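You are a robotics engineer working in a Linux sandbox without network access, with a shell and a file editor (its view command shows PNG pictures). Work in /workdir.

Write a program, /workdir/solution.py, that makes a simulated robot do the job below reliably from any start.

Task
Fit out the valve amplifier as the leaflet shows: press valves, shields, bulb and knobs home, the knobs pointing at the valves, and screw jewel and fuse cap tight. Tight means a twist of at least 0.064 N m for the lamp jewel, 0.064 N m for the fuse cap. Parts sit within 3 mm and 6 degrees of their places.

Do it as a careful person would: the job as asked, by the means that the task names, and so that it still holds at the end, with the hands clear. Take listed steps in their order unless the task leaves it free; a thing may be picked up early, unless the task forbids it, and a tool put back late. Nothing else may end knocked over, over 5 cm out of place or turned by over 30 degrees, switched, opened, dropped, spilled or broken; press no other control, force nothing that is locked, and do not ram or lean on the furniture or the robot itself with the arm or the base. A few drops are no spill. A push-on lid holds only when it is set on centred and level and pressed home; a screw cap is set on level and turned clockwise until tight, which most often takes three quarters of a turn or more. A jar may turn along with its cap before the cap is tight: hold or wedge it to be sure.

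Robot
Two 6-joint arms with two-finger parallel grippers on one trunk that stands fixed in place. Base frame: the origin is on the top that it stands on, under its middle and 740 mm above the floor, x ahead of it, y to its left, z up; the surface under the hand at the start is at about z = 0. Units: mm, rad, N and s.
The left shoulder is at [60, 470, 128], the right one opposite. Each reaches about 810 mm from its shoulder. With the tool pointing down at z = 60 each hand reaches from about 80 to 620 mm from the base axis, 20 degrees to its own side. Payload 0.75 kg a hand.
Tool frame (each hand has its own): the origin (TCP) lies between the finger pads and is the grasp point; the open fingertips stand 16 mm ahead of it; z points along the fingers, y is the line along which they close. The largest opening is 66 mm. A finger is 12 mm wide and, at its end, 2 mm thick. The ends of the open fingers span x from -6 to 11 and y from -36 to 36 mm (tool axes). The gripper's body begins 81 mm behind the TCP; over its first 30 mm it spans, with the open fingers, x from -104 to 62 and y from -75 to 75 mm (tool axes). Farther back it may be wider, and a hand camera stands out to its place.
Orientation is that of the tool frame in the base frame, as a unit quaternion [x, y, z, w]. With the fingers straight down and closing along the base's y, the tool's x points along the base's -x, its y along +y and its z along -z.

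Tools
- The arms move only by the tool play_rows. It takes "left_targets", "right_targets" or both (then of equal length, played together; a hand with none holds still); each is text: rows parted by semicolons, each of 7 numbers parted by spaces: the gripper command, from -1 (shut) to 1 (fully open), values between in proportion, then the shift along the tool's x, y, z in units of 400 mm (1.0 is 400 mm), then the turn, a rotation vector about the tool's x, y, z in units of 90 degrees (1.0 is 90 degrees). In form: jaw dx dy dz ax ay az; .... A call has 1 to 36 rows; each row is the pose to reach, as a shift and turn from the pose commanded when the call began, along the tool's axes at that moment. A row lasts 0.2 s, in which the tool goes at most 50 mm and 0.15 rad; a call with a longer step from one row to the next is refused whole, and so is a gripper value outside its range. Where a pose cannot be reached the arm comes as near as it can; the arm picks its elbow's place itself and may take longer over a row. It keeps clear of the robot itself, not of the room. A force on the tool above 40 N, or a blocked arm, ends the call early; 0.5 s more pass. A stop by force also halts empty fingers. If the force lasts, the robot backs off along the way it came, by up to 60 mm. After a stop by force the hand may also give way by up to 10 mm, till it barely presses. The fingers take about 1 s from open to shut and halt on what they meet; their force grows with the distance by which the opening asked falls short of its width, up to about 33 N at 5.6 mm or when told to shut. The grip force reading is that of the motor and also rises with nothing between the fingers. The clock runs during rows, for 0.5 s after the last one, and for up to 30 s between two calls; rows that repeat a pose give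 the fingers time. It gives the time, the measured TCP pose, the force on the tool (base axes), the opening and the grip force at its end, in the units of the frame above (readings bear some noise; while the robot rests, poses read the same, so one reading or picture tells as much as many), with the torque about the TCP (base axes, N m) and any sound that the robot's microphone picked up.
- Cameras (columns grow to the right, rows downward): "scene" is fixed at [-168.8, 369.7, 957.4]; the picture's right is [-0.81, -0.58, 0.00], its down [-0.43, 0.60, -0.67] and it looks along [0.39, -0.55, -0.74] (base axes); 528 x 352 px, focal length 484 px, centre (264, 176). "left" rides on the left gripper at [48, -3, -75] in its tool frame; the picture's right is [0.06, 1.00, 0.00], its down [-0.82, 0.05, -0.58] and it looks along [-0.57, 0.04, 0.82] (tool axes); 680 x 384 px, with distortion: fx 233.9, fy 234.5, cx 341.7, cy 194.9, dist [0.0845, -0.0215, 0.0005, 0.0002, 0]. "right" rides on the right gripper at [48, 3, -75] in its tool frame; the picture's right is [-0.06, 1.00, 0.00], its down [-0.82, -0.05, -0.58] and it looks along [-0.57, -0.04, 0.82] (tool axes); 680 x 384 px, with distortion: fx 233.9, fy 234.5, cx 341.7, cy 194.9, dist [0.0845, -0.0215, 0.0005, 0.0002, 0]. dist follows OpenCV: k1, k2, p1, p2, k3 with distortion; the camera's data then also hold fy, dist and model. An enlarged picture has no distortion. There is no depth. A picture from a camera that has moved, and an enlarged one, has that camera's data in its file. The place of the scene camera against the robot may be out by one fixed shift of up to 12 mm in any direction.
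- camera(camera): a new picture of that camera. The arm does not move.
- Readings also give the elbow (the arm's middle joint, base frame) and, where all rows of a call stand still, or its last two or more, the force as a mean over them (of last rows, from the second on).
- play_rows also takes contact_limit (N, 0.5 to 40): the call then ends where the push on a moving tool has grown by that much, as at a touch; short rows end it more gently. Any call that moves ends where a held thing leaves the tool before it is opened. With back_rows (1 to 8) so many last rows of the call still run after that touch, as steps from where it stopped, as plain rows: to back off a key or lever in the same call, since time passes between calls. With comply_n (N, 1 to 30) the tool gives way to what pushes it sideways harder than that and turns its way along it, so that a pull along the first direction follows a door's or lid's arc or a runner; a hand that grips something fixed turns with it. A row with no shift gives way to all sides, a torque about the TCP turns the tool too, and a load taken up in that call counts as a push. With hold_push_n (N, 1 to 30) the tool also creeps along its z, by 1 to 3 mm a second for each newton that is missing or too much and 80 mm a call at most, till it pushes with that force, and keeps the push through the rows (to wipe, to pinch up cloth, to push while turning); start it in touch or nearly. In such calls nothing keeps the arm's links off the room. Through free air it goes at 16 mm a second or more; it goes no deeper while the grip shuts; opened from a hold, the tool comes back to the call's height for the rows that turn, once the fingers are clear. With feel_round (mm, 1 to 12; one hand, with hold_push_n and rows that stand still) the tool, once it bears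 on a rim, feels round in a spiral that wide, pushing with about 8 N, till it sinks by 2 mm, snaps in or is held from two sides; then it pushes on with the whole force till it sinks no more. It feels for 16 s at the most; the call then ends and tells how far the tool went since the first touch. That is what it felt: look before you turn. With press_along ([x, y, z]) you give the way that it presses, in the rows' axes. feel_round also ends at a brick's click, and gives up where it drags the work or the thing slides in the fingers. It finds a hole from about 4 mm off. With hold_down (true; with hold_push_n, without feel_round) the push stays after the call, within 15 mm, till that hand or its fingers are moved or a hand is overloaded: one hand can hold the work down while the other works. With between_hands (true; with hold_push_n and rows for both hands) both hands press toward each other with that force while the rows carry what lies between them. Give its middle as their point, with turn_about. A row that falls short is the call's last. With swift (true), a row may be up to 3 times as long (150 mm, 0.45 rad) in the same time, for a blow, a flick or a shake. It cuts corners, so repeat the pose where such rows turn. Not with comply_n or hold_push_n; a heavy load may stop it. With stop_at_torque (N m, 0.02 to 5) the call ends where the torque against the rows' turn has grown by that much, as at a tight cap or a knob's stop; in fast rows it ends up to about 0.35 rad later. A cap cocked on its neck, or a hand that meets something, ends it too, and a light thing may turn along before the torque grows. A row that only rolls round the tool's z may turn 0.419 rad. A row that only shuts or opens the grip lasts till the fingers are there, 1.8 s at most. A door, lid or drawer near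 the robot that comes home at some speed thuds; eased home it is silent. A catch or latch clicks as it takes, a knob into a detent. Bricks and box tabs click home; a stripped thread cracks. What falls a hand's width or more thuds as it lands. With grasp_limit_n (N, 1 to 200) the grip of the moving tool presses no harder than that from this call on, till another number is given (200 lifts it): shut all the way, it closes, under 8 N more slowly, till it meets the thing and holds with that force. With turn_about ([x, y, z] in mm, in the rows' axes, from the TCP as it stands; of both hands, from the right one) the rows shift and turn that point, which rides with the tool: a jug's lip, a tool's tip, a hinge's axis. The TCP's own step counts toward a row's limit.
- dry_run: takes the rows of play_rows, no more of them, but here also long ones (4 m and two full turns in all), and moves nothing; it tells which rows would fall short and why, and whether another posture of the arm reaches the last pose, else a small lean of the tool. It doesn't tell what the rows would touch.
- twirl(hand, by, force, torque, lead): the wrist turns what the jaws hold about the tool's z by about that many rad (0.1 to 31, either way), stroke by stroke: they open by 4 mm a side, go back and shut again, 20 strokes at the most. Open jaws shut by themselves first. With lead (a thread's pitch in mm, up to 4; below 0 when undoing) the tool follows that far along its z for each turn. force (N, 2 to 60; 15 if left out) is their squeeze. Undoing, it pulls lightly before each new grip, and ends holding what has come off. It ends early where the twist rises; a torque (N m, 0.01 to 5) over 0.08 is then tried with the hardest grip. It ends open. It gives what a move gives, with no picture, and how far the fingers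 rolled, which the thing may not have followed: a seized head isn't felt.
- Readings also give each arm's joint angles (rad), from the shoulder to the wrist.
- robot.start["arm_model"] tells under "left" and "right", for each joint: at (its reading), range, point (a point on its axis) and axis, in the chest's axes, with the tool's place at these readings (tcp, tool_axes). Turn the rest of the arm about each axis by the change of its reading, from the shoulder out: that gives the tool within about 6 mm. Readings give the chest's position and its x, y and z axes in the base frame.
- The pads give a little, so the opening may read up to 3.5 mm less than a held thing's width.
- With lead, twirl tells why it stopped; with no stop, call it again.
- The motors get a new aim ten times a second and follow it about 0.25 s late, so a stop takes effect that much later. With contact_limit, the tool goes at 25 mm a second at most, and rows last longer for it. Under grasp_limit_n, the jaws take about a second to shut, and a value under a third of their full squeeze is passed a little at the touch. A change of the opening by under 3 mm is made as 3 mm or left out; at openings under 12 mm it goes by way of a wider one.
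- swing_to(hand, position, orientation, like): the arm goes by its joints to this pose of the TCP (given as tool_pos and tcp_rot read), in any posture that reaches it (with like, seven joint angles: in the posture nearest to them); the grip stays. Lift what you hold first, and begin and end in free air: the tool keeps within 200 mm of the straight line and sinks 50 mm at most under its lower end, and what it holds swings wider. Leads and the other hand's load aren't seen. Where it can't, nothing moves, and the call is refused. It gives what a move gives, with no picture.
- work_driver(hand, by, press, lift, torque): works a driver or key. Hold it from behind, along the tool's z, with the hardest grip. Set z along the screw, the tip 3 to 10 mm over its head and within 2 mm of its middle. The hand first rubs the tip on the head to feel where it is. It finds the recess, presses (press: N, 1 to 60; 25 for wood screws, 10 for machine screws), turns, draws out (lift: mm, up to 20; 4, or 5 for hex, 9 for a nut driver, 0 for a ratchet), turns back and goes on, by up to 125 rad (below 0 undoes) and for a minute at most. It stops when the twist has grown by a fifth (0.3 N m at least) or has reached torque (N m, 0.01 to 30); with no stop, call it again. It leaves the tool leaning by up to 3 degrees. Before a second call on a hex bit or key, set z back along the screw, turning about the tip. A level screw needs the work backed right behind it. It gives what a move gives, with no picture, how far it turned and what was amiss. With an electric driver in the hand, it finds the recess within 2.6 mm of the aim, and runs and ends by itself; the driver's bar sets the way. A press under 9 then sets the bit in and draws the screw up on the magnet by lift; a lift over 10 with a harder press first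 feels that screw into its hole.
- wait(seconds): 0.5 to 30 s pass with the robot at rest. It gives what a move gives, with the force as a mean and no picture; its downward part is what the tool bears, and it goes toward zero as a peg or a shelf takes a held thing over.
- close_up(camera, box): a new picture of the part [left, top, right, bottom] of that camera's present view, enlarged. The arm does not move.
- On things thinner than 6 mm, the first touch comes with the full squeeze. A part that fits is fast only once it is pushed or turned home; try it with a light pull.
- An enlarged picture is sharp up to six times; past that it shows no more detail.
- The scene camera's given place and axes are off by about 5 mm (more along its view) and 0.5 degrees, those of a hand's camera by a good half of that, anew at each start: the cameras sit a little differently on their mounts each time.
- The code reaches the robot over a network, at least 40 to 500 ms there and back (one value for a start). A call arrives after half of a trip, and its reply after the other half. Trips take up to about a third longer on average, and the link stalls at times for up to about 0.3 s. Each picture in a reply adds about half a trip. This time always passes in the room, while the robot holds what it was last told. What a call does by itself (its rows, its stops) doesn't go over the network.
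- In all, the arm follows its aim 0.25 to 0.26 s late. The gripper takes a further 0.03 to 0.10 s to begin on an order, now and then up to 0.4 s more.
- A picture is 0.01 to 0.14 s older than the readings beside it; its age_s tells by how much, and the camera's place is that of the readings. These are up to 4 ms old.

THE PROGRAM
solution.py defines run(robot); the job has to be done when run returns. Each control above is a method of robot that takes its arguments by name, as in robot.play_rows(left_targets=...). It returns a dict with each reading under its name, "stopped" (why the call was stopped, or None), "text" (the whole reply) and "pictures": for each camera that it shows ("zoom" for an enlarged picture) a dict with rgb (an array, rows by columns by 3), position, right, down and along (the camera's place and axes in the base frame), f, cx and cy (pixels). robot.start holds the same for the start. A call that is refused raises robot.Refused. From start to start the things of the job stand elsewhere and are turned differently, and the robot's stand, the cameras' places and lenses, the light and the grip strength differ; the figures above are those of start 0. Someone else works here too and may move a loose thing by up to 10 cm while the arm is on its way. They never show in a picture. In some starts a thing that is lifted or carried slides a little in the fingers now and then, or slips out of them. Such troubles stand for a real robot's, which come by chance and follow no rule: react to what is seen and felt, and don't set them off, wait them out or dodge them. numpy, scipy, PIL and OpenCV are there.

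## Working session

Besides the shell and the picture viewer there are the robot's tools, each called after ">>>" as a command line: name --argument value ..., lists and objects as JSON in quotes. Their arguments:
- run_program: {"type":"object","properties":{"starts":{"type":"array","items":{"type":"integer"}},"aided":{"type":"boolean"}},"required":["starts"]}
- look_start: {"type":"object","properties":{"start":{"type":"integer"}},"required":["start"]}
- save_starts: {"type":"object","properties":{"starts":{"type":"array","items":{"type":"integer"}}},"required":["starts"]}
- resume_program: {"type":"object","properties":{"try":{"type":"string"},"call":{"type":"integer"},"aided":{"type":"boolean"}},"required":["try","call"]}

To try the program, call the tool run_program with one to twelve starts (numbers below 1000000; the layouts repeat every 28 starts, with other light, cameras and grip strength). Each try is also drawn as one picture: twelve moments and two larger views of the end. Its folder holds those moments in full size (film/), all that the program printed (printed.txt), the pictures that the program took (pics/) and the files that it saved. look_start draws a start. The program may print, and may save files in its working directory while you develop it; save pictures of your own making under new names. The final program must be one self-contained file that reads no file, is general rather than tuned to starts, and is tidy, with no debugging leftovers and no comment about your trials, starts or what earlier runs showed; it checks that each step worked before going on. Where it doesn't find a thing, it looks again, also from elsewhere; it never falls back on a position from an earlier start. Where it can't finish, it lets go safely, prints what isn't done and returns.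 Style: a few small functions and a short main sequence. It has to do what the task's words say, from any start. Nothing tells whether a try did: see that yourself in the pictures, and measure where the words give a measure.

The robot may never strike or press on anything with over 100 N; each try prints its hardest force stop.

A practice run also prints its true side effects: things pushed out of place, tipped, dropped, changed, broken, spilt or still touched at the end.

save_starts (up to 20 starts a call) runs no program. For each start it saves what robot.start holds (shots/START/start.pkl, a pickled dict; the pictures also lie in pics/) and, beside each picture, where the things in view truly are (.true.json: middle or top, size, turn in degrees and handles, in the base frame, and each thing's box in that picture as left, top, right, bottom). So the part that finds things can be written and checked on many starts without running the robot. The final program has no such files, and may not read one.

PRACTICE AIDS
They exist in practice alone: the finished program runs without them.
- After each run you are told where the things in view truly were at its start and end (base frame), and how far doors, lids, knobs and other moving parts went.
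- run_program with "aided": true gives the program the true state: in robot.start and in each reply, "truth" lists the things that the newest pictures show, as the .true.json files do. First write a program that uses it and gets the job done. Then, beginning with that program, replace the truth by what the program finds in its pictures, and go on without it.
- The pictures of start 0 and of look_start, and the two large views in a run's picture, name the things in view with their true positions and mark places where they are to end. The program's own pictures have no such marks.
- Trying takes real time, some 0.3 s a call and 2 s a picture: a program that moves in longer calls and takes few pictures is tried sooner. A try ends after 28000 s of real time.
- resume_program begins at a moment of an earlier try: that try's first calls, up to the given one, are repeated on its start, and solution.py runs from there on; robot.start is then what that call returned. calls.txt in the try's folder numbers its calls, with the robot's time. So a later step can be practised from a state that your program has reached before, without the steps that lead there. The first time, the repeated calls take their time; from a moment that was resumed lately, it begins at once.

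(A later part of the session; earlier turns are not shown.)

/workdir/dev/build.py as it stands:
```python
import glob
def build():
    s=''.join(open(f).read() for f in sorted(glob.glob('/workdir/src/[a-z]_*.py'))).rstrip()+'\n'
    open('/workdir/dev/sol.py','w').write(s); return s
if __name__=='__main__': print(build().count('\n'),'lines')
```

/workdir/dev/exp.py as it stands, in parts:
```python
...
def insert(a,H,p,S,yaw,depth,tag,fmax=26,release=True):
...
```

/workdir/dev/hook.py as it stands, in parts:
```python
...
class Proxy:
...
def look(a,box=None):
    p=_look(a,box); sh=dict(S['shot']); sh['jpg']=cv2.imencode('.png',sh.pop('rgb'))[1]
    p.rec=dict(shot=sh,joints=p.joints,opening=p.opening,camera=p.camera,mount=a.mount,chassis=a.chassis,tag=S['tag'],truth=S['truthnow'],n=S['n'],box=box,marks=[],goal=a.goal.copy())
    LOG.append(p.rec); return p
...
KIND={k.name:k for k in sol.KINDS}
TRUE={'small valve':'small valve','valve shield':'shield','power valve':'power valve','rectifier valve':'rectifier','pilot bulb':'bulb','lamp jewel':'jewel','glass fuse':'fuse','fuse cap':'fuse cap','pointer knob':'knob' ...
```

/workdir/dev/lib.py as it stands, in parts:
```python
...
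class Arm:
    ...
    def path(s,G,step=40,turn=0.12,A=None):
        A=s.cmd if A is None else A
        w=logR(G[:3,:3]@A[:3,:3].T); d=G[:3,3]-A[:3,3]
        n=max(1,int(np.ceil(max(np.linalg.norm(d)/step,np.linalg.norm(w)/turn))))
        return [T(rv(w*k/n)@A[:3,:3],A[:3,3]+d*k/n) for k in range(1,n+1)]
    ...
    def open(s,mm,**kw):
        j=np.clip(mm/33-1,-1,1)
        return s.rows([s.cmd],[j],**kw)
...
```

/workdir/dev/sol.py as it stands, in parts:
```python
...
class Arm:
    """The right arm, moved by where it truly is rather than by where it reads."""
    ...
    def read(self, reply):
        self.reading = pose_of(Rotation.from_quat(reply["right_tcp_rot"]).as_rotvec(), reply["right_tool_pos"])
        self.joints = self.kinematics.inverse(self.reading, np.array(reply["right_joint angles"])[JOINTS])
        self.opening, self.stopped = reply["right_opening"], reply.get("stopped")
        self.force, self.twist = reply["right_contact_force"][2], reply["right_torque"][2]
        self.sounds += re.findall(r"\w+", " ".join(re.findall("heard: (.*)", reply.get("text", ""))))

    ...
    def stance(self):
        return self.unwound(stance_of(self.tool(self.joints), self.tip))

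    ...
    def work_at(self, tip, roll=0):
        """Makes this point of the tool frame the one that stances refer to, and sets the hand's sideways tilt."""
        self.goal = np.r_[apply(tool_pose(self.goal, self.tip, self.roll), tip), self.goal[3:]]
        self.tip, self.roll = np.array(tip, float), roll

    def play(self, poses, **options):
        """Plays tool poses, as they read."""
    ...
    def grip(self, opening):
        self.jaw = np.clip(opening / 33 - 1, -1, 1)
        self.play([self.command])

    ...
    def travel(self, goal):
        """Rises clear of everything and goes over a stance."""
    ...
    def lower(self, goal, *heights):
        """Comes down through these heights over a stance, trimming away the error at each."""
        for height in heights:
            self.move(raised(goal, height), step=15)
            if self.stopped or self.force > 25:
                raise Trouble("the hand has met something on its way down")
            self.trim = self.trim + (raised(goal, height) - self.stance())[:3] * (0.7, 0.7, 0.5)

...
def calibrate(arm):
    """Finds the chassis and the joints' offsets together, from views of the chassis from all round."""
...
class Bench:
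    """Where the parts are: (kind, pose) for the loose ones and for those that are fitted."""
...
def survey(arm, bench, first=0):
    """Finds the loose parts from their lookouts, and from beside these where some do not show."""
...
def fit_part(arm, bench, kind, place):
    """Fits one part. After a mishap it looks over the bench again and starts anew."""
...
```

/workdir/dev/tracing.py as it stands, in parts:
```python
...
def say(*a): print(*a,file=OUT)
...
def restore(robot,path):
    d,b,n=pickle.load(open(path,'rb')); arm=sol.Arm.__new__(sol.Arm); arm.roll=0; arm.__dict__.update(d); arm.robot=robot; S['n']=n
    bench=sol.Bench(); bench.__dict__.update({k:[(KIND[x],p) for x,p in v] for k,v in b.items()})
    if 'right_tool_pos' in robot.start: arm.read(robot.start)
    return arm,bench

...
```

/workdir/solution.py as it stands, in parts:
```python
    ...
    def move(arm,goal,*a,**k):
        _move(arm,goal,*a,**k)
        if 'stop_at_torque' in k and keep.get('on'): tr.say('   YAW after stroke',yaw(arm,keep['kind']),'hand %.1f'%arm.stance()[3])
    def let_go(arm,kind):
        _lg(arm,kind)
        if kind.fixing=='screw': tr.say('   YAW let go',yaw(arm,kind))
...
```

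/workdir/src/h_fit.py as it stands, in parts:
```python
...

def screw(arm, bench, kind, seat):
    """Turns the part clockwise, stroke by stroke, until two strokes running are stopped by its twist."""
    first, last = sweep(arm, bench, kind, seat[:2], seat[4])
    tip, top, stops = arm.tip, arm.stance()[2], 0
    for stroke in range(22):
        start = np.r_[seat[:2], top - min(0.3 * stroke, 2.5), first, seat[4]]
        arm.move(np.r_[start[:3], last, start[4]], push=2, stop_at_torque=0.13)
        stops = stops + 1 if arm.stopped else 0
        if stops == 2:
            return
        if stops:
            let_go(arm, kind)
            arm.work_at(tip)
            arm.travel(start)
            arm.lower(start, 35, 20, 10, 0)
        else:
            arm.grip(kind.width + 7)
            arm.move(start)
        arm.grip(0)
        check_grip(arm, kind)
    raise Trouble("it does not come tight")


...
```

```bash
cd /workdir && cp dev/sol.py solution.py; grep -E "YAW|TEST|FREE|gripped|STOP" runs/047_start27/trace.txt | cut -c1-140; grep -o "'yaw': [^,]*" -m1 -r shots/0/pics/*.true.json; head -c 700 shots/0/pics/000_scene.true.json
```

```text
   YAW after stroke (170.0, [322.0, -301.0, 76.0]) hand -67.0
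   YAW after stroke (37.0, [322.0, -301.0, 76.0]) hand -67.3
   YAW after stroke (-90.0, [322.0, -301.0, 75.0]) hand -66.8
   YAW after stroke (137.0, [322.0, -301.0, 75.0]) hand -66.7
   YAW after stroke (6.0, [322.0, -301.0, 74.0]) hand -66.6
   YAW after stroke (-123.0, [322.0, -301.0, 74.0]) hand -66.8
   YAW after stroke (100.0, [322.0, -301.0, 74.0]) hand -66.9
   YAW after stroke (-32.0, [322.0, -301.0, 73.0]) hand -67.0
    STOP 470 stopped in row 12 (right hand): the torque grew by the amount asked; the commanded pose is now the measured one
   YAW after stroke (-89.0, [322.0, -301.0, 73.0]) hand 1.7
   YAW let go (-89.0, [322.0, -301.0, 73.0])
    STOP 483 stopped in row 3 (right hand): the torque grew by the amount asked; the commanded pose is now the measured one
   YAW after stroke (-86.0, [322.0, -301.0, 73.0]) hand 57.6
   YAW let go (-86.0, [322.0, -301.0, 73.0])
   FREE T -0.02
   FREE T 0.01
   FREE T 0.01
   gripped -0.01 (-86.0, [322.0, -301.0, 73.0])
   TEST 0.5 hand 19.65 T 0.14 (-87.0, [322.0, -301.0, 73.0])
   TEST 1.0 hand 19.41 T 0.07 (-87.0, [322.0, -301.0, 73.0])
   TEST 1.5 hand 18.95 T 0.13 (-87.0, [322.0, -301.0, 73.0])
   TEST 2.0 hand 18.82 T 0.2 (-87.0, [322.0, -301.0, 73.0])
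   TEST 2.5 hand 17.77 T 0.12 (-88.0, [322.0, -301.0, 73.0])
   TEST 3.0 hand 17.55 T 0.08 (-88.0, [322.0, -301.0, 73.0])
   TEST 3.5 hand 17.19 T 0.14 (-89.0, [322.0, -301.0, 73.0])
   TEST 4.0 hand 16.50 T 0.13 (-89.0, [322.0, -301.0, 73.0])
   TEST 4.5 hand 15.91 T 0.14 (-90.0, [322.0, -301.0, 73.0])
   TEST 5.0 hand 15.52 T 0.18 (-90.0, [322.0, -301.0, 73.0])
   TEST 5.5 hand 15.30 T 0.19 (-90.0, [322.0, -301.0, 73.0])
   TEST 6.0 hand 15.10 T 0.16 (-90.0, [322.0, -301.0, 73.0])
   YAW let go (-90.0, [322.0, -301.0, 73.0])
   YAW after stroke (-155.0, [322.0, -343.0, 80.0]) hand -48.8
   YAW after stroke (87.0, [322.0, -343.0, 80.0]) hand -49.2
   YAW after stroke (-29.0, [322.0, -343.0, 79.0]) hand -49.0
   YAW after stroke (-144.0, [322.0, -343.0, 79.0]) hand -48.9
   YAW after stroke (102.0, [322.0, -343.0, 79.0]) hand -49.3
   YAW after stroke (-13.0, [322.0, -343.0, 78.0]) hand -48.6
   YAW after stroke (-128.0, [322.0, -343.0, 78.0]) hand -48.8
   YAW after stroke (115.0, [322.0, -343.0, 78.0]) hand -49.4
   YAW after stroke (1.0, [322.0, -343.0, 77.0]) hand -48.8
    STOP 643 stopped in row 15 (right hand): the torque grew by the amount asked; the commanded pose is now the measured one
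   YAW after stroke (-76.0, [322.0, -343.0, 77.0]) hand -11.5
   YAW let go (-76.0, [322.0, -343.0, 77.0])
    STOP 656 stopped in row 4 (right hand): the torque grew by the amount asked; the commanded pose is now the measured one
   YAW after stroke (-76.0, [322.0, -343.0, 77.0]) hand 50.5
   YAW let go (-77.0, [322.0, -343.0, 77.0])
   FREE T 0.01
   FREE T 0.0
   FREE T 0.0
   gripped 0.02 (-77.0, [322.0, -343.0, 77.0])
   TEST 0.5 hand 19.93 T 0.03 (-77.0, [322.0, -343.0, 77.0])
   TEST 1.0 hand 19.46 T 0.11 (-77.0, [322.0, -343.0, 77.0])
   TEST 1.5 hand 19.11 T 0.12 (-77.0, [322.0, -343.0, 77.0])
   TEST 2.0 hand 18.56 T 0.11 (-77.0, [322.0, -343.0, 77.0])
   TEST 2.5 hand 18.14 T 0.13 (-77.0, [322.0, -343.0, 77.0])
   TEST 3.0 hand 17.81 T 0.09 (-77.0, [322.0, -343.0, 77.0])
   TEST 3.5 hand 17.35 T 0.11 (-77.0, [322.0, -343.0, 77.0])
   TEST 4.0 hand 17.01 T 0.18 (-77.0, [322.0, -343.0, 77.0])
   TEST 4.5 hand 16.30 T 0.19 (-77.0, [322.0, -343.0, 77.0])
   TEST 5.0 hand 16.17 T 0.16 (-77.0, [322.0, -343.0, 77.0])
   TEST 5.5 hand 15.66 T 0.23 (-77.0, [322.0, -343.0, 77.0])
   TEST 6.0 hand 15.44 T 0.21 (-77.0, [322.0, -343.0, 77.0])
   YAW let go (-77.0, [322.0, -343.0, 77.0])
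{"time_s": 0.0, "things": [{"name": "glass fuse", "centre": [365.0, -450.0, 24.0], "size": [6.0, 6.0, 32.0], "yaw": -72.0, "tilt": 0, "foot_top_z": [8.0, 40.0]}, {"name": "small valve", "centre": [212.0, -6.0, 43.0], "size": [21.0, 20.0, 59.0], "yaw": -86.0, "tilt": 0, "foot_top_z": [13.0, 72.0], "box": [216, 268, 227, 286]}, {"name": "valve shield", "centre": [277.0, -535.0, 40.0], "size": [24.0, 26.0, 63.0], "yaw": -72.0, "tilt": 0, "foot_top_z": [8.0, 71.0], "box": [318, 120, 329, 143]}, {"name": "small valve", "centre": [297.0, 0.0, 43.0], "size": [21.0, 20.0, 59.0], "yaw": -86.0, "tilt": 0, "foot_top_z": [13.0, 72.0], "box": [185, 250, 196, 268]}, {"name": "valve shield", "centre": [353
```

```bash
cd /workdir && cat > dev/x_tight2.py <<'E'
import sys; sys.path.insert(0,'/workdir/dev')
import tracing as tr, numpy as np
from hook import Proxy,S,save,sol,TRUE,KIND
def yaw(arm,kind):
    arm.look()
    t=[t for t in S['truthnow'] if TRUE.get(t['name'])==kind.name]
    return t[0]['yaw'] if t else None
def torque(arm,n=4):
    out=[]
    for _ in range(n):
        arm.play([arm.command]); r=arm.robot.last
        F=np.array(r['right_contact_force']); lever=-(arm.reading[:3,:3]@arm.tip)/1000
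        out.append((r['right_torque'][2],r['right_torque'][2]+np.cross(lever,F)[2],np.array(r['right_torque'])@-arm.reading[:3,2],*F))
    return np.mean(out,0).round(3)
def run(robot):
    robot=Proxy(robot)
    arm,bench=tr.restore(robot,'/workdir/runs/043_start27/ck10.pkl')
    keep={}
    _screw=sol.screw
    def screw(arm,bench,kind,seat):
        keep.update(kind=kind,seat=seat,tip=arm.tip)
        _screw(arm,bench,kind,seat); keep['z']=arm.stance()[2]
    sol.screw=screw
    for n in ('jewel','fuse','fuse cap'):
        kind=KIND[n]; sol.fit_part(arm,bench,kind,kind.places[0])
        if kind.fixing!='screw': continue
        start=np.r_[keep['seat'][:2],keep['z']+.5,10,keep['seat'][4]]
        arm.work_at(keep['tip']); arm.travel(start); arm.lower(start,35,20,10,0)
        arm.grip(0); tr.say('   TEST gripped',torque(arm),yaw(arm,kind))
        for d in [*range(2,41,2),*range(38,-31,-2)]:
            arm.move(start+(0,0,0,d,0)); T=torque(arm); tr.say('   TEST',d,'hand %.1f'%arm.stance()[3],'part',yaw(arm,kind),T)
            if T[1]>0.45: break
        sol.let_go(arm,kind); tr.say('   TEST end',yaw(arm,kind))
E
cp dev/x_tight2.py solution.py
```

```text
(no output)
```

>>> resume_program --try "043_start27" --call 395 --aided true

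```text
start 27: the program ran to its end; ended at 1491 s after 893 calls; force stops 0; side effects: none; picture: runs/048_start27/film.png
truly, at the start (base frame, mm): glass fuse middle [373.0, -486.0, 24.0], turned -117.0 degrees; small valve middle [163.0, 12.0, 43.0], turned -90.0 degrees; valve shield middle [250.0, -483.0, 40.0], turned -117.0 degrees; small valve middle [248.0, 12.0, 43.0], turned -90.0 degrees; valve shield middle [322.0, -520.0, 40.0], turned -117.0 degrees; small valve middle [333.0, 12.0, 43.0], turned -90.0 degrees; valve shield middle [393.0, -556.0, 40.0], turned -117.0 degrees; power valve middle [163.0, 66.0, 49.0], turned -90.0 degrees; power valve middle [248.0, 66.0, 49.0], turned -90.0 degrees; rectifier valve middle [333.0, 66.0, 57.0], turned -90.0 degrees; pilot bulb middle [266.0, -431.0, 21.0], turned -117.0 degrees; lamp jewel middle [320.0, -458.0, 20.0], turned -117.0 degrees; fuse cap middle [426.0, -513.0, 17.0], turned -117.0 degrees; pointer knob middle [171.0, -188.0, 8.0], turned -75.0 degrees; pointer knob middle [241.0, -62.0, 8.0], turned -128.0 degrees; pointer knob middle [275.0, -150.0, 8.0], turned -108.0 degrees
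truly, at the end (base frame, mm): glass fuse middle [322.0, -342.0, 66.0], turned -108.0 degrees; valve shield middle [378.0, -130.0, 83.0], turned -73.0 degrees; valve shield middle [378.0, -84.0, 83.0], turned -41.0 degrees; valve shield middle [378.0, -176.0, 83.0], turned -57.0 degrees; power valve middle [378.0, -228.0, 94.0], turned -130.0 degrees; power valve middle [378.0, -280.0, 94.0], turned -110.0 degrees; rectifier valve middle [377.0, -334.0, 102.0], turned -121.0 degrees; lamp jewel middle [322.0, -301.0, 73.0], turned -90.0 degrees; fuse cap middle [322.0, -343.0, 77.0], turned -76.0 degrees; pointer knob middle [171.0, -188.0, 8.0], turned -75.0 degrees; pointer knob middle [241.0, -62.0, 8.0], turned -128.0 degrees; pointer knob middle [275.0, -150.0, 8.0], turned -108.0 degrees; pointer knob middle [186.0, -241.0, 8.0], turned -31.0 degrees; pointer knob middle [254.0, -277.0, 8.0], turned -75.0 degrees; spares board middle [335.0, -497.0, 10.0], turned -117.0 degrees; ukulele leaflet middle [617.0, 440.0, 133.0], turned -90.0 degrees
```

```bash
cd /workdir && cp dev/sol.py solution.py; grep -E "TEST|STOP|heard" runs/048_start27/trace.txt | cut -c1-100 | sed 's/   TEST//'
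```

```text
    STOP 462 stopped in row 12 (right hand): the torque grew by the amount asked; the commanded pose
    STOP 473 stopped in row 3 (right hand): the torque grew by the amount asked; the commanded pose 
 gripped [-0.05 -0.05 -0.03 -2.    0.35  8.53] -87.0
 2 hand 11.6 part -85.0 [-0.16 -0.16 -0.08  2.45  3.77  2.05]
 4 hand 13.6 part -83.0 [-0.13 -0.13 -0.07  4.58  4.42 -0.55]
 6 hand 15.6 part -81.0 [-0.11 -0.11 -0.06  4.25  3.75 -1.93]
 8 hand 17.6 part -79.0 [-0.12 -0.12 -0.04  4.78  4.25 -0.25]
 10 hand 19.6 part -77.0 [-0.12 -0.12 -0.07  5.12  4.42 -0.57]
 12 hand 21.4 part -75.0 [-0.07 -0.07 -0.03  6.65  5.5  -2.02]
 14 hand 23.8 part -73.0 [-0.1  -0.1  -0.07  4.35  4.75 -0.85]
 16 hand 25.5 part -71.0 [-0.06 -0.06 -0.06  8.38  5.97 -6.53]
 18 hand 27.5 part -69.0 [-0.05 -0.05 -0.05  5.45  3.83 -0.57]
 20 hand 29.5 part -67.0 [-0.04 -0.04 -0.04  5.47  4.1  -1.02]
 22 hand 31.6 part -64.0 [-0.   -0.   -0.    6.3   4.92 -6.7 ]
 24 hand 33.7 part -62.0 [-0.02 -0.02 -0.02  6.25  5.45 -7.53]
 26 hand 35.8 part -59.0 [ 0.    0.   -0.03  4.15  3.5  -6.95]
 28 hand 37.8 part -56.0 [ 0.    0.   -0.03 -0.53  1.1  -3.92]
 30 hand 39.9 part -53.0 [-0.03 -0.03 -0.05 -5.53 -1.98 -0.28]
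 32 hand 42.6 part -50.0 [-0.02 -0.02  0.06 -7.7  -3.23  0.3 ]
 34 hand 44.2 part -48.0 [-0.02 -0.02 -0.   -4.85 -2.62  1.82]
 36 hand 46.3 part -46.0 [-0.06 -0.06 -0.04 -4.17 -1.93 -1.88]
 38 hand 48.6 part -44.0 [-0.03 -0.03 -0.01 -2.62  0.1  -2.83]
 40 hand 50.0 part -42.0 [-0.04 -0.04 -0.01 -3.88 -1.38 -1.05]
 38 hand 47.5 part -44.0 [ 0.03  0.03 -0.08  5.5   3.85 -0.75]
 36 hand 45.5 part -45.0 [ 0.01  0.01 -0.1   4.3   2.98  1.7 ]
 34 hand 43.9 part -47.0 [-0.   -0.   -0.05  1.98  1.88  1.55]
 32 hand 42.1 part -49.0 [0.03 0.03 0.01 3.83 3.23 0.25]
 30 hand 40.3 part -51.0 [ 0.02  0.02 -0.01  5.65  3.85 -4.12]
 28 hand 38.1 part -53.0 [-0.   -0.   -0.03  6.05  4.22 -4.5 ]
 26 hand 36.2 part -55.0 [ 0.    0.   -0.01  6.25  4.47 -5.5 ]
 24 hand 34.3 part -57.0 [-0.01 -0.01 -0.03  4.03  3.02 -1.15]
 22 hand 32.4 part -59.0 [-0.01 -0.01 -0.01  6.4   5.72 -6.4 ]
 20 hand 30.7 part -60.0 [ 0.01  0.01  0.02  1.9   2.3  -6.5 ]
 18 hand 28.2 part -63.0 [ 0.06  0.06  0.02 -3.1  -0.7  -0.3 ]
 16 hand 26.2 part -65.0 [ 0.01  0.01 -0.01 -8.9  -4.47  4.  ]
 14 hand 24.5 part -66.0 [ 0.04  0.04  0.02 -6.25 -3.52  1.68]
 12 hand 22.2 part -68.0 [ 0.06  0.06  0.03 -6.42 -3.3   1.75]
 10 hand 20.4 part -70.0 [ 0.07  0.07  0.03 -6.6  -4.2   2.02]
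 8 hand 18.4 part -72.0 [ 0.08  0.08  0.03 -2.45 -1.38 -4.17]
 6 hand 15.9 part -74.0 [ 0.07  0.08 -0.01 -4.1  -2.62 -1.8 ]
 4 hand 13.7 part -76.0 [ 0.02  0.02 -0.05 -4.4  -3.85  0.65]
 2 hand 12.2 part -78.0 [ 0.11  0.11  0.01 -6.55 -4.5   1.68]
 0 hand 9.8 part -79.0 [ 0.11  0.12  0.   -8.85 -5.22  4.1 ]
 -2 hand 8.1 part -81.0 [ 0.07  0.08  0.03 -8.75 -5.15  4.28]
 -4 hand 7.0 part -82.0 [ 0.14  0.14  0.16 -8.47 -5.6   4.47]
 -6 hand 5.1 part -84.0 [ 0.17  0.17  0.15 -6.7  -3.73  2.38]
 -8 hand 2.5 part -87.0 [ 0.14  0.14  0.09 -4.92 -3.33 -1.07]
 -10 hand 0.3 part -88.0 [ 0.18  0.19  0.08 -5.28 -4.08 -1.57]
 -12 hand -1.6 part -90.0 [ 0.23  0.23  0.1  -4.5  -4.33 -1.43]
 -14 hand -2.9 part -90.0 [ 0.35  0.35  0.23 -5.22 -4.6   0.9 ]
 -16 hand -4.0 part -90.0 [ 0.45  0.45  0.31 -3.52 -4.35 -0.28]
 -18 hand -6.2 part -90.0 [ 0.45  0.45  0.34 -3.45 -4.12 -0.12]
 -20 hand -7.4 part -90.0 [ 0.43  0.43  0.36 -3.1  -3.73 -0.12]
 -22 hand -10.3 part -90.0 [ 0.42  0.42  0.32 -2.95 -4.15 -1.23]
 -24 hand -12.5 part -90.0 [ 0.4   0.4   0.28 -3.62 -4.58 -0.78]
 -26 hand -14.2 part -90.0 [ 0.35  0.35  0.28 -4.85 -4.22  2.98]
 -28 hand -16.7 part -90.0 [ 0.34  0.35  0.27 -3.52 -4.35 -0.85]
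 -30 hand -19.3 part -90.0 [ 0.3   0.3   0.19 -2.1  -3.23 -2.73]
 end -90.0
    STOP 929 stopped in row 14 (right hand): the torque grew by the amount asked; the commanded pose
    STOP 940 stopped in row 5 (right hand): the torque grew by the amount asked; the commanded pose 
 gripped [-0.09 -0.09 -0.07 -1.07 -1.55  9.7 ] -75.0
 2 hand 11.7 part -74.0 [-0.09 -0.09  0.    3.88  2.52  0.12]
 4 hand 14.1 part -72.0 [-0.07 -0.07  0.01  5.85  2.38 -2.85]
 6 hand 15.8 part -71.0 [-0.09 -0.09 -0.02  5.97  2.7  -1.82]
 8 hand 17.5 part -69.0 [-0.11 -0.11 -0.04  5.35  2.05 -1.02]
 10 hand 19.7 part -67.0 [-0.1  -0.1  -0.05  5.2   2.08 -1.93]
 12 hand 21.7 part -66.0 [-0.08 -0.08 -0.02  6.12  2.2  -3.25]
 14 hand 23.9 part -65.0 [-0.05 -0.05 -0.01  4.67  2.83 -2.7 ]
 16 hand 25.7 part -62.0 [-0.07 -0.07 -0.03  3.6   1.68 -3.  ]
 18 hand 28.0 part -60.0 [-0.03 -0.03 -0.    5.8   3.3  -4.33]
 20 hand 30.0 part -58.0 [-0.03 -0.03 -0.02  1.8   0.9  -2.38]
 22 hand 31.9 part -56.0 [ 0.01  0.01  0.02 -3.33 -1.38  0.  ]
 24 hand 33.7 part -53.0 [-0.03 -0.04 -0.05 -5.53 -2.25  0.6 ]
 26 hand 35.6 part -51.0 [-0.01 -0.01 -0.04 -4.35 -1.35 -1.73]
 28 hand 38.2 part -50.0 [ 0.01  0.01  0.03 -6.3  -2.12  1.52]
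 30 hand 40.0 part -49.0 [ 0.01  0.01 -0.02 -6.45 -2.83  1.07]
 32 hand 42.0 part -47.0 [ 0.01  0.01  0.   -6.05 -3.33  3.1 ]
 34 hand 43.9 part -46.0 [-0.03 -0.03 -0.01 -4.22 -1.55 -0.82]
 36 hand 45.7 part -44.0 [-0.01 -0.01  0.01 -3.75 -1.7  -0.68]
 38 hand 47.6 part -42.0 [-0.04 -0.04 -0.03 -2.67 -0.95 -4.2 ]
 40 hand 49.8 part -39.0 [-0.05 -0.05 -0.04 -3.75 -2.3  -0.3 ]
 38 hand 47.6 part -42.0 [ 0.04  0.05 -0.02  7.3   2.2  -0.82]
 36 hand 45.9 part -44.0 [ 0.04  0.04 -0.    4.67  2.02  1.27]
 34 hand 44.1 part -46.0 [ 0.02  0.03  0.02  9.12  4.22 -5.17]
 32 hand 42.0 part -48.0 [ 0.03  0.04  0.01  8.    3.73 -2.4 ]
 30 hand 40.2 part -50.0 [ 0.03  0.03  0.03 10.18  3.88 -6.1 ]
 28 hand 38.3 part -53.0 [ 0.04  0.04  0.05  8.88  3.3  -2.5 ]
 26 hand 36.1 part -54.0 [ 0.02  0.02 -0.01  9.03  3.17 -3.65]
 24 hand 34.1 part -56.0 [ 0.04  0.04  0.    9.15  3.3  -3.83]
 22 hand 32.1 part -58.0 [ 0.05  0.05  0.01  6.03  1.6  -3.15]
 20 hand 29.9 part -60.0 [ 0.04  0.04 -0.    5.5   1.98  0.17]
 18 hand 28.1 part -61.0 [-0.02 -0.02 -0.03  5.7   3.08 -4.5 ]
 16 hand 26.7 part -63.0 [ 0.06  0.06  0.04  8.55  3.42 -5.25]
 14 hand 24.6 part -65.0 [ 0.07  0.07  0.06  8.03  3.73 -5.55]
 12 hand 22.4 part -66.0 [ 0.04  0.04  0.04  7.8   3.2  -4.65]
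 10 hand 20.8 part -68.0 [ 0.12  0.12  0.15  0.23 -0.65 -2.55]
 8 hand 18.2 part -69.0 [ 0.07  0.07  0.07 -2.4  -2.33 -2.12]
 6 hand 15.7 part -70.0 [ 0.04  0.04  0.   -2.85 -2.35 -1.55]
 4 hand 14.3 part -72.0 [ 0.08  0.09  0.03 -2.77 -3.1  -2.15]
 2 hand 12.4 part -73.0 [ 0.09  0.09  0.04 -3.2  -2.67 -1.3 ]
 0 hand 10.2 part -75.0 [ 0.07  0.08  0.07 -3.08 -2.48 -1.43]
 -2 hand 8.6 part -75.0 [ 0.08  0.08  0.1  -0.53 -1.6  -3.  ]
 -4 hand 6.8 part -77.0 [ 0.17  0.17  0.15  0.07 -2.25 -4.1 ]
 -6 hand 4.5 part -76.0 [ 0.2   0.2   0.15 -2.98 -3.48 -0.75]
 -8 hand 2.8 part -77.0 [ 0.17  0.17  0.17 -2.17 -3.27 -0.57]
 -10 hand 0.8 part -77.0 [ 0.27  0.28  0.19 -3.02 -3.42 -0.88]
 -12 hand -2.0 part -76.0 [ 0.17  0.17  0.09 -2.65 -3.73 -0.47]
 -14 hand -4.3 part -76.0 [ 0.17  0.18  0.07 -2.8  -3.73 -1.82]
 -16 hand -5.2 part -77.0 [ 0.25  0.26  0.16 -3.   -3.35 -1.93]
 -18 hand -7.5 part -77.0 [ 0.21  0.22  0.18 -2.33 -4.08 -1.2 ]
 -20 hand -9.3 part -77.0 [ 0.21  0.21  0.15 -2.05 -2.8  -4.28]
 -22 hand -11.7 part -76.0 [ 0.15  0.16  0.11 -2.5  -3.17 -1.35]
 -24 hand -13.8 part -76.0 [ 0.08  0.08  0.08 -2.55 -3.    0.5 ]
 -26 hand -15.9 part -76.0 [ 0.09  0.1   0.08 -4.   -4.97  0.17]
 -28 hand -18.6 part -76.0 [-0.01  0.   -0.01 -3.25 -3.9   1.7 ]
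 -30 hand -20.6 part -76.0 [ 0.07  0.08 -0.01 -4.1  -4.83  1.48]
 end -76.0
```

```bash
cd /workdir && python - <<'E'
p='src/h_fit.py'; s=open(p).read()
s=s.replace('''def screw(arm, bench, kind, seat):''','''def snug(arm):
    """Turns slowly on to the thread's end, since the hand springs back after a stop and eases it."""
    for _ in range(5):
        arm.move(arm.goal - (0, 0, 0, 3, 0))
        if arm.twist > 0.28:
            return


def screw(arm, bench, kind, seat):''')
s=s.replace('''        if stops == 2:
            return
''','''        if stops == 2:
            snug(arm)
            return
''')
open(p,'w').write(s)
E
python dev/build.py
cat > dev/x_tight3.py <<'E'
import sys; sys.path.insert(0,'/workdir/dev')
import tracing as tr, numpy as np
from hook import Proxy,S,save,sol,TRUE,KIND
def yaw(arm,kind):
    arm.look()
    t=[t for t in S['truthnow'] if TRUE.get(t['name'])==kind.name]
    return int(t[0]['yaw']) if t else None
def run(robot):
    robot=Proxy(robot)
    arm,bench=sol.Arm(robot),sol.Bench(); sol.calibrate(arm); sol.survey(arm,bench)
    keep={}; out=[]
    _screw=sol.screw; _move=sol.Arm.move; _lg=sol.let_go; _snug=sol.snug
    def screw(arm,bench,kind,seat):
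        keep.update(kind=kind,seat=seat,tip=arm.tip,on=1)
        _screw(arm,bench,kind,seat); keep['z']=arm.stance()[2]; keep['on']=0
    def snug(arm):
        keep['on']=2; _snug(arm); out.append('snug %s'%yaw(arm,keep['kind']))
    def move(arm,goal,*a,**k):
        _move(arm,goal,*a,**k)
        if 'stop_at_torque' in k and arm.stopped: out.append('stop %s'%yaw(arm,keep['kind']))
        if keep.get('on')==2: out.append('T%.2f'%arm.twist)
    sol.screw=screw; sol.Arm.move=move; sol.snug=snug
    for n in ('bulb','jewel','fuse','fuse cap'):
        kind=KIND[n]; sol.fit_part(arm,bench,kind,kind.places[0])
        if kind.fixing!='screw': continue
        out.append('FREE %s'%yaw(arm,kind))
        start=np.r_[keep['seat'][:2],keep['z']+.5,20,keep['seat'][4]]
        arm.work_at(keep['tip']); arm.travel(start); arm.lower(start,35,20,10,0)
        arm.grip(0); T=[]
        for d in range(3,16,3): arm.move(start-(0,0,0,d,0)); T.append(arm.twist)
        out.append('END %s (T%.2f)'%(yaw(arm,kind),max(T)))
        sol.let_go(arm,kind); print(n,*out); out.clear()
E
cp dev/x_tight3.py solution.py
```

```text
1157 lines
```

>>> run_program --starts '[3107,3036,3137,3195,3253,3311,3019,3224]' --aided true

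```text
start 3107: the program ran to its end; ended at 532 s after 283 calls; force stops 0; side effects: none; picture: runs/049_start3107/film.png
truly, at the start (base frame, mm): small valve middle [163.0, 12.0, 43.0], turned -90.0 degrees; valve shield middle [250.0, -483.0, 40.0], turned -117.0 degrees; small valve middle [248.0, 12.0, 43.0], turned -90.0 degrees; valve shield middle [322.0, -520.0, 40.0], turned -117.0 degrees; small valve middle [333.0, 12.0, 43.0], turned -90.0 degrees; valve shield middle [393.0, -556.0, 40.0], turned -117.0 degrees; power valve middle [163.0, 66.0, 49.0], turned -90.0 degrees; power valve middle [248.0, 66.0, 49.0], turned -90.0 degrees; rectifier valve middle [333.0, 66.0, 57.0], turned -90.0 degrees; pilot bulb middle [266.0, -431.0, 21.0], turned -117.0 degrees; lamp jewel middle [320.0, -458.0, 20.0], turned -117.0 degrees; fuse cap middle [426.0, -513.0, 17.0], turned -117.0 degrees; pointer knob middle [171.0, -188.0, 8.0], turned -75.0 degrees; pointer knob middle [241.0, -62.0, 8.0], turned -128.0 degrees; pointer knob middle [275.0, -150.0, 8.0], turned -108.0 degrees; pointer knob middle [186.0, -241.0, 8.0], turned -31.0 degrees
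truly, at the end (base frame, mm): glass fuse middle [323.0, -343.0, 66.0], turned -87.0 degrees; small valve middle [163.0, 12.0, 43.0], turned -90.0 degrees; valve shield middle [252.0, -483.0, 40.0], turned -117.0 degrees; small valve middle [248.0, 12.0, 43.0], turned -90.0 degrees; valve shield middle [323.0, -520.0, 40.0], turned -117.0 degrees; small valve middle [333.0, 12.0, 43.0], turned -90.0 degrees; valve shield middle [394.0, -557.0, 40.0], turned -117.0 degrees; power valve middle [163.0, 66.0, 49.0], turned -90.0 degrees; power valve middle [248.0, 66.0, 49.0], turned -90.0 degrees; rectifier valve middle [333.0, 66.0, 57.0], turned -90.0 degrees; lamp jewel middle [322.0, -301.0, 73.0], turned -88.0 degrees; fuse cap middle [322.0, -343.0, 77.0], turned -19.0 degrees; pointer knob middle [171.0, -188.0, 8.0], turned -75.0 degrees; pointer knob middle [241.0, -62.0, 8.0], turned -128.0 degrees; pointer knob middle [275.0, -150.0, 8.0], turned -108.0 degrees; pointer knob middle [186.0, -241.0, 8.0], turned -31.0 degrees
jewel stop -88 stop -85 T0.21 T0.23 T0.33 snug -89 FREE -88 END -89 (T0.22)
fuse cap stop -18 stop -16 T0.20 T0.28 T0.27 T0.22 T0.25 snug -19 FREE -19 END -19 (T0.27)

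start 3036: the program ran to its end; ended at 594 s after 276 calls; force stops 0; side effects: none; picture: runs/049_start3036/film.png
truly, at the start (base frame, mm): glass fuse middle [374.0, -435.0, 24.0], turned -96.0 degrees; small valve middle [210.0, 18.0, 43.0], turned -89.0 degrees; valve shield middle [259.0, -477.0, 40.0], turned -96.0 degrees; small valve middle [295.0, 20.0, 43.0], turned -89.0 degrees; valve shield middle [338.0, -485.0, 40.0], turned -96.0 degrees; small valve middle [380.0, 23.0, 43.0], turned -89.0 degrees; valve shield middle [418.0, -493.0, 40.0], turned -96.0 degrees; power valve middle [208.0, 72.0, 49.0], turned -89.0 degrees; power valve middle [293.0, 74.0, 49.0], turned -89.0 degrees; rectifier valve middle [378.0, 77.0, 57.0], turned -89.0 degrees; lamp jewel middle [314.0, -428.0, 20.0], turned -96.0 degrees; fuse cap middle [434.0, -441.0, 17.0], turned -96.0 degrees; pointer knob middle [161.0, -194.0, 8.0], turned -96.0 degrees; pointer knob middle [287.0, -166.0, 8.0], turned -141.0 degrees; pointer knob middle [206.0, -127.0, 8.0], turned -109.0 degrees; pointer knob middle [266.0, -248.0, 8.0], turned -1.0 degrees
truly, at the end (base frame, mm): glass fuse middle [322.0, -343.0, 66.0], turned -85.0 degrees; small valve middle [210.0, 18.0, 43.0], turned -89.0 degrees; valve shield middle [260.0, -477.0, 40.0], turned -96.0 degrees; small valve middle [295.0, 20.0, 43.0], turned -89.0 degrees; valve shield middle [339.0, -485.0, 40.0], turned -96.0 degrees; small valve middle [380.0, 23.0, 43.0], turned -89.0 degrees; valve shield middle [419.0, -494.0, 40.0], turned -96.0 degrees; power valve middle [208.0, 72.0, 49.0], turned -89.0 degrees; power valve middle [293.0, 74.0, 49.0], turned -89.0 degrees; rectifier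 valve middle [378.0, 77.0, 57.0], turned -89.0 degrees; lamp jewel middle [322.0, -301.0, 73.0], turned -75.0 degrees; fuse cap middle [322.0, -343.0, 77.0], turned -26.0 degrees; pointer knob middle [161.0, -194.0, 8.0], turned -96.0 degrees; pointer knob middle [287.0, -166.0, 8.0], turned -141.0 degrees; pointer knob middle [206.0, -127.0, 8.0], turned -109.0 degrees; pointer knob middle [266.0, -248.0, 8.0], turned -1.0 degrees
jewel stop -75 stop -73 T0.22 T0.41 snug -76 FREE -75 END -76 (T0.41)
fuse cap stop -26 stop -23 T0.15 T0.19 T0.30 snug -27 FREE -26 END -26 (T0.31)

start 3137: the program ran to its end; ended at 508 s after 284 calls; force stops 0; side effects: none; picture: runs/049_start3137/film.png
truly, at the start (base frame, mm): glass fuse middle [356.0, -399.0, 24.0], turned -81.0 degrees; small valve middle [293.0, -27.0, 43.0], turned -87.0 degrees; valve shield middle [256.0, -469.0, 40.0], turned -81.0 degrees; small valve middle [378.0, -22.0, 43.0], turned -87.0 degrees; valve shield middle [335.0, -457.0, 40.0], turned -81.0 degrees; small valve middle [463.0, -17.0, 43.0], turned -87.0 degrees; valve shield middle [414.0, -444.0, 40.0], turned -81.0 degrees; power valve middle [290.0, 27.0, 49.0], turned -87.0 degrees; power valve middle [374.0, 32.0, 49.0], turned -87.0 degrees; rectifier valve middle [459.0, 37.0, 57.0], turned -87.0 degrees; lamp jewel middle [297.0, -408.0, 20.0], turned -81.0 degrees; fuse cap middle [415.0, -389.0, 17.0], turned -81.0 degrees; pointer knob middle [175.0, -103.0, 8.0], turned -64.0 degrees; pointer knob middle [165.0, -207.0, 8.0], turned -124.0 degrees; pointer knob middle [271.0, -174.0, 8.0], turned -105.0 degrees; pointer knob middle [229.0, -263.0, 8.0], turned -5.0 degrees
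truly, at the end (base frame, mm): glass fuse middle [322.0, -343.0, 66.0], turned -61.0 degrees; small valve middle [293.0, -27.0, 43.0], turned -87.0 degrees; valve shield middle [257.0, -469.0, 40.0], turned -81.0 degrees; small valve middle [378.0, -22.0, 43.0], turned -87.0 degrees; valve shield middle [336.0, -457.0, 40.0], turned -81.0 degrees; small valve middle [463.0, -17.0, 43.0], turned -87.0 degrees; valve shield middle [415.0, -444.0, 40.0], turned -81.0 degrees; power valve middle [290.0, 27.0, 49.0], turned -87.0 degrees; power valve middle [374.0, 32.0, 49.0], turned -87.0 degrees; rectifier valve middle [459.0, 37.0, 57.0], turned -87.0 degrees; lamp jewel middle [322.0, -301.0, 73.0], turned -81.0 degrees; fuse cap middle [322.0, -343.0, 77.0], turned -131.0 degrees; pointer knob middle [175.0, -103.0, 8.0], turned -64.0 degrees; pointer knob middle [165.0, -207.0, 8.0], turned -124.0 degrees; pointer knob middle [271.0, -174.0, 8.0], turned -105.0 degrees; pointer knob middle [229.0, -263.0, 8.0], turned -5.0 degrees
jewel stop -81 stop -79 T0.13 T0.21 T0.14 T0.22 T0.28 snug -81 FREE -81 END -82 (T0.36)
fuse cap stop -131 stop -126 T0.17 T0.14 T0.18 T0.21 T0.13 snug -131 FREE -131 END -131 (T0.27)

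start 3195: the program ran to its end; ended at 575 s after 277 calls; force stops 0; side effects: none; picture: runs/049_start3195/film.png
truly, at the start (base frame, mm): glass fuse middle [355.0, -412.0, 24.0], turned -72.0 degrees; small valve middle [265.0, 6.0, 43.0], turned -85.0 degrees; valve shield middle [266.0, -497.0, 40.0], turned -72.0 degrees; small valve middle [349.0, 14.0, 43.0], turned -85.0 degrees; valve shield middle [342.0, -473.0, 40.0], turned -72.0 degrees; small valve middle [434.0, 22.0, 43.0], turned -85.0 degrees; valve shield middle [419.0, -448.0, 40.0], turned -72.0 degrees; power valve middle [260.0, 60.0, 49.0], turned -85.0 degrees; power valve middle [344.0, 68.0, 49.0], turned -85.0 degrees; rectifier valve middle [429.0, 75.0, 57.0], turned -85.0 degrees; lamp jewel middle [298.0, -430.0, 20.0], turned -72.0 degrees; fuse cap middle [412.0, -394.0, 17.0], turned -72.0 degrees; pointer knob middle [280.0, -183.0, 8.0], turned -57.0 degrees; pointer knob middle [214.0, -159.0, 8.0], turned -103.0 degrees; pointer knob middle [193.0, -200.0, 8.0], turned -87.0 degrees; pointer knob middle [284.0, -235.0, 8.0], turned -34.0 degrees
truly, at the end (base frame, mm): glass fuse middle [323.0, -343.0, 66.0], turned -52.0 degrees; small valve middle [265.0, 6.0, 43.0], turned -85.0 degrees; valve shield middle [267.0, -496.0, 40.0], turned -73.0 degrees; small valve middle [349.0, 14.0, 43.0], turned -85.0 degrees; valve shield middle [344.0, -472.0, 40.0], turned -73.0 degrees; small valve middle [434.0, 22.0, 43.0], turned -85.0 degrees; valve shield middle [420.0, -449.0, 40.0], turned -73.0 degrees; power valve middle [260.0, 60.0, 49.0], turned -85.0 degrees; power valve middle [344.0, 68.0, 49.0], turned -85.0 degrees; rectifier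 valve middle [429.0, 75.0, 57.0], turned -85.0 degrees; lamp jewel middle [322.0, -301.0, 73.0], turned -43.0 degrees; fuse cap middle [322.0, -343.0, 77.0], turned -131.0 degrees; pointer knob middle [280.0, -183.0, 8.0], turned -57.0 degrees; pointer knob middle [214.0, -159.0, 8.0], turned -103.0 degrees; pointer knob middle [193.0, -200.0, 8.0], turned -87.0 degrees; pointer knob middle [284.0, -235.0, 8.0], turned -34.0 degrees
jewel stop -42 stop -40 T0.12 T0.22 T0.23 T0.35 snug -43 FREE -43 END -43 (T0.46)
fuse cap stop -130 stop -128 T0.18 T0.25 T0.29 snug -131 FREE -131 END -131 (T0.31)

start 3253: the program ran to its end; ended at 534 s after 283 calls; force stops 0; side effects: none; picture: runs/049_start3253/film.png
truly, at the start (base frame, mm): glass fuse middle [363.0, -469.0, 24.0], turned -120.0 degrees; small valve middle [231.0, -12.0, 43.0], turned -81.0 degrees; valve shield middle [240.0, -462.0, 40.0], turned -120.0 degrees; small valve middle [315.0, 1.0, 43.0], turned -81.0 degrees; valve shield middle [310.0, -501.0, 40.0], turned -120.0 degrees; small valve middle [398.0, 15.0, 43.0], turned -81.0 degrees; valve shield middle [379.0, -541.0, 40.0], turned -120.0 degrees; power valve middle [222.0, 41.0, 49.0], turned -81.0 degrees; power valve middle [306.0, 55.0, 49.0], turned -81.0 degrees; rectifier valve middle [390.0, 68.0, 57.0], turned -81.0 degrees; pilot bulb middle [258.0, -410.0, 21.0], turned -120.0 degrees; lamp jewel middle [311.0, -440.0, 20.0], turned -120.0 degrees; fuse cap middle [415.0, -499.0, 17.0], turned -120.0 degrees; pointer knob middle [236.0, -90.0, 8.0], turned -60.0 degrees; pointer knob middle [174.0, -254.0, 8.0], turned -155.0 degrees; pointer knob middle [258.0, -147.0, 8.0], turned -53.0 degrees
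truly, at the end (base frame, mm): glass fuse middle [322.0, -343.0, 66.0], turned -90.0 degrees; small valve middle [231.0, -12.0, 43.0], turned -81.0 degrees; valve shield middle [243.0, -461.0, 40.0], turned -120.0 degrees; small valve middle [315.0, 1.0, 43.0], turned -81.0 degrees; valve shield middle [312.0, -502.0, 40.0], turned -120.0 degrees; small valve middle [398.0, 15.0, 43.0], turned -81.0 degrees; valve shield middle [381.0, -542.0, 40.0], turned -120.0 degrees; power valve middle [222.0, 41.0, 49.0], turned -81.0 degrees; power valve middle [306.0, 55.0, 49.0], turned -81.0 degrees; rectifier valve middle [390.0, 68.0, 57.0], turned -81.0 degrees; lamp jewel middle [322.0, -301.0, 73.0], turned -91.0 degrees; fuse cap middle [322.0, -343.0, 77.0], turned -21.0 degrees; pointer knob middle [236.0, -90.0, 8.0], turned -60.0 degrees; pointer knob middle [174.0, -254.0, 8.0], turned -155.0 degrees; pointer knob middle [258.0, -147.0, 8.0], turned -53.0 degrees; pointer knob middle [181.0, -190.0, 8.0], turned -32.0 degrees
jewel stop -91 stop -87 T0.16 T0.21 T0.37 snug -92 FREE -91 END -91 (T0.26)
fuse cap stop -21 stop -17 T0.05 T0.20 T0.24 T0.22 T0.21 snug -21 FREE -21 END -21 (T0.25)

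start 3311: the program ran to its end; ended at 546 s after 277 calls; force stops 0; side effects: none; picture: runs/049_start3311/film.png
truly, at the start (base frame, mm): glass fuse middle [495.0, -413.0, 24.0], turned -79.0 degrees; small valve middle [251.0, 0.0, 43.0], turned -86.0 degrees; valve shield middle [397.0, -487.0, 40.0], turned -79.0 degrees; small valve middle [335.0, 6.0, 43.0], turned -86.0 degrees; valve shield middle [476.0, -472.0, 40.0], turned -79.0 degrees; small valve middle [420.0, 11.0, 43.0], turned -86.0 degrees; valve shield middle [554.0, -457.0, 40.0], turned -79.0 degrees; power valve middle [247.0, 54.0, 49.0], turned -86.0 degrees; power valve middle [332.0, 59.0, 49.0], turned -86.0 degrees; rectifier valve middle [417.0, 65.0, 57.0], turned -86.0 degrees; pilot bulb middle [377.0, -436.0, 21.0], turned -79.0 degrees; lamp jewel middle [436.0, -424.0, 20.0], turned -79.0 degrees; fuse cap middle [554.0, -402.0, 17.0], turned -79.0 degrees; pointer knob middle [200.0, -68.0, 8.0], turned -42.0 degrees; pointer knob middle [284.0, -163.0, 8.0], turned -131.0 degrees; pointer knob middle [211.0, -193.0, 8.0], turned -83.0 degrees
truly, at the end (base frame, mm): glass fuse middle [322.0, -343.0, 66.0], turned -34.0 degrees; small valve middle [251.0, 0.0, 43.0], turned -86.0 degrees; valve shield middle [399.0, -486.0, 40.0], turned -80.0 degrees; small valve middle [335.0, 6.0, 43.0], turned -86.0 degrees; valve shield middle [478.0, -471.0, 40.0], turned -80.0 degrees; small valve middle [420.0, 11.0, 43.0], turned -86.0 degrees; valve shield middle [556.0, -457.0, 40.0], turned -80.0 degrees; power valve middle [247.0, 54.0, 49.0], turned -86.0 degrees; power valve middle [332.0, 59.0, 49.0], turned -86.0 degrees; rectifier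 valve middle [417.0, 65.0, 57.0], turned -86.0 degrees; lamp jewel middle [322.0, -301.0, 73.0], turned -50.0 degrees; fuse cap middle [322.0, -343.0, 77.0], turned -50.0 degrees; pointer knob middle [200.0, -68.0, 8.0], turned -42.0 degrees; pointer knob middle [284.0, -163.0, 8.0], turned -131.0 degrees; pointer knob middle [211.0, -193.0, 8.0], turned -83.0 degrees; pointer knob middle [256.0, -252.0, 8.0], turned -9.0 degrees
jewel stop -50 stop -48 T0.14 T0.30 snug -50 FREE -50 END -50 (T0.18)
fuse cap stop -50 stop -49 T0.26 T0.35 snug -50 FREE -50 END -50 (T0.17)

start 3019: the program ran to its end; ended at 593 s after 280 calls; force stops 0; side effects: none; picture: runs/049_start3019/film.png
truly, at the start (base frame, mm): glass fuse middle [321.0, -421.0, 24.0], turned -71.0 degrees; small valve middle [218.0, 12.0, 43.0], turned -102.0 degrees; valve shield middle [234.0, -508.0, 40.0], turned -71.0 degrees; small valve middle [301.0, -6.0, 43.0], turned -102.0 degrees; valve shield middle [310.0, -482.0, 40.0], turned -71.0 degrees; small valve middle [384.0, -25.0, 43.0], turned -102.0 degrees; valve shield middle [386.0, -456.0, 40.0], turned -71.0 degrees; power valve middle [229.0, 64.0, 49.0], turned -102.0 degrees; power valve middle [312.0, 46.0, 49.0], turned -102.0 degrees; rectifier valve middle [395.0, 28.0, 57.0], turned -102.0 degrees; pilot bulb middle [207.0, -460.0, 21.0], turned -71.0 degrees; lamp jewel middle [264.0, -441.0, 20.0], turned -71.0 degrees; fuse cap middle [378.0, -402.0, 17.0], turned -71.0 degrees; pointer knob middle [220.0, -86.0, 8.0], turned -71.0 degrees; pointer knob middle [181.0, -135.0, 8.0], turned -109.0 degrees; pointer knob middle [180.0, -200.0, 8.0], turned -71.0 degrees
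truly, at the end (base frame, mm): glass fuse middle [323.0, -343.0, 66.0], turned -51.0 degrees; small valve middle [218.0, 12.0, 43.0], turned -102.0 degrees; valve shield middle [237.0, -508.0, 40.0], turned -72.0 degrees; small valve middle [301.0, -6.0, 43.0], turned -102.0 degrees; valve shield middle [313.0, -483.0, 40.0], turned -72.0 degrees; small valve middle [384.0, -25.0, 43.0], turned -102.0 degrees; valve shield middle [389.0, -457.0, 40.0], turned -72.0 degrees; power valve middle [229.0, 64.0, 49.0], turned -102.0 degrees; power valve middle [312.0, 46.0, 49.0], turned -102.0 degrees; rectifier valve middle [395.0, 28.0, 57.0], turned -102.0 degrees; lamp jewel middle [322.0, -301.0, 73.0], turned -28.0 degrees; fuse cap middle [322.0, -343.0, 77.0], turned 49.0 degrees; pointer knob middle [220.0, -86.0, 8.0], turned -71.0 degrees; pointer knob middle [181.0, -135.0, 8.0], turned -109.0 degrees; pointer knob middle [180.0, -200.0, 8.0], turned -71.0 degrees; pointer knob middle [286.0, -188.0, 8.0], turned -23.0 degrees
jewel stop -27 stop -27 T0.30 snug -28 FREE -28 END -28 (T0.33)
fuse cap stop 49 stop 53 T0.19 T0.16 T0.29 snug 49 FREE 49 END 49 (T0.27)

start 3224: the program ran to its end; ended at 584 s after 285 calls; force stops 0; side effects: none; picture: runs/049_start3224/film.png
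truly, at the start (base frame, mm): glass fuse middle [354.0, -449.0, 24.0], turned -94.0 degrees; small valve middle [165.0, -3.0, 43.0], turned -93.0 degrees; valve shield middle [240.0, -495.0, 40.0], turned -94.0 degrees; small valve middle [250.0, -7.0, 43.0], turned -93.0 degrees; valve shield middle [320.0, -501.0, 40.0], turned -94.0 degrees; small valve middle [335.0, -12.0, 43.0], turned -93.0 degrees; valve shield middle [400.0, -507.0, 40.0], turned -94.0 degrees; power valve middle [168.0, 51.0, 49.0], turned -93.0 degrees; power valve middle [253.0, 46.0, 49.0], turned -93.0 degrees; rectifier valve middle [338.0, 42.0, 57.0], turned -93.0 degrees; pilot bulb middle [234.0, -441.0, 21.0], turned -94.0 degrees; lamp jewel middle [294.0, -445.0, 20.0], turned -94.0 degrees; fuse cap middle [414.0, -454.0, 17.0], turned -94.0 degrees; pointer knob middle [163.0, -102.0, 8.0], turned -45.0 degrees; pointer knob middle [174.0, -181.0, 8.0], turned -147.0 degrees; pointer knob middle [230.0, -204.0, 8.0], turned -64.0 degrees
truly, at the end (base frame, mm): glass fuse middle [323.0, -343.0, 66.0], turned -65.0 degrees; small valve middle [165.0, -3.0, 43.0], turned -93.0 degrees; valve shield middle [241.0, -495.0, 40.0], turned -94.0 degrees; small valve middle [250.0, -7.0, 43.0], turned -93.0 degrees; valve shield middle [321.0, -501.0, 40.0], turned -94.0 degrees; small valve middle [335.0, -12.0, 43.0], turned -93.0 degrees; valve shield middle [400.0, -507.0, 40.0], turned -94.0 degrees; power valve middle [168.0, 51.0, 49.0], turned -93.0 degrees; power valve middle [253.0, 46.0, 49.0], turned -93.0 degrees; rectifier valve middle [338.0, 42.0, 57.0], turned -93.0 degrees; lamp jewel middle [322.0, -301.0, 73.0], turned -85.0 degrees; fuse cap middle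 [322.0, -343.0, 77.0], turned -19.0 degrees; pointer knob middle [163.0, -102.0, 8.0], turned -45.0 degrees; pointer knob middle [174.0, -181.0, 8.0], turned -147.0 degrees; pointer knob middle [230.0, -204.0, 8.0], turned -64.0 degrees; pointer knob middle [207.0, -259.0, 8.0], turned -6.0 degrees
jewel stop -85 stop -81 T0.21 T0.21 T0.26 T0.21 T0.18 snug -85 FREE -85 END -85 (T0.24)
fuse cap stop -19 stop -15 T0.10 T0.20 T0.25 T0.21 T0.22 snug -19 FREE -19 END -19 (T0.24)
```

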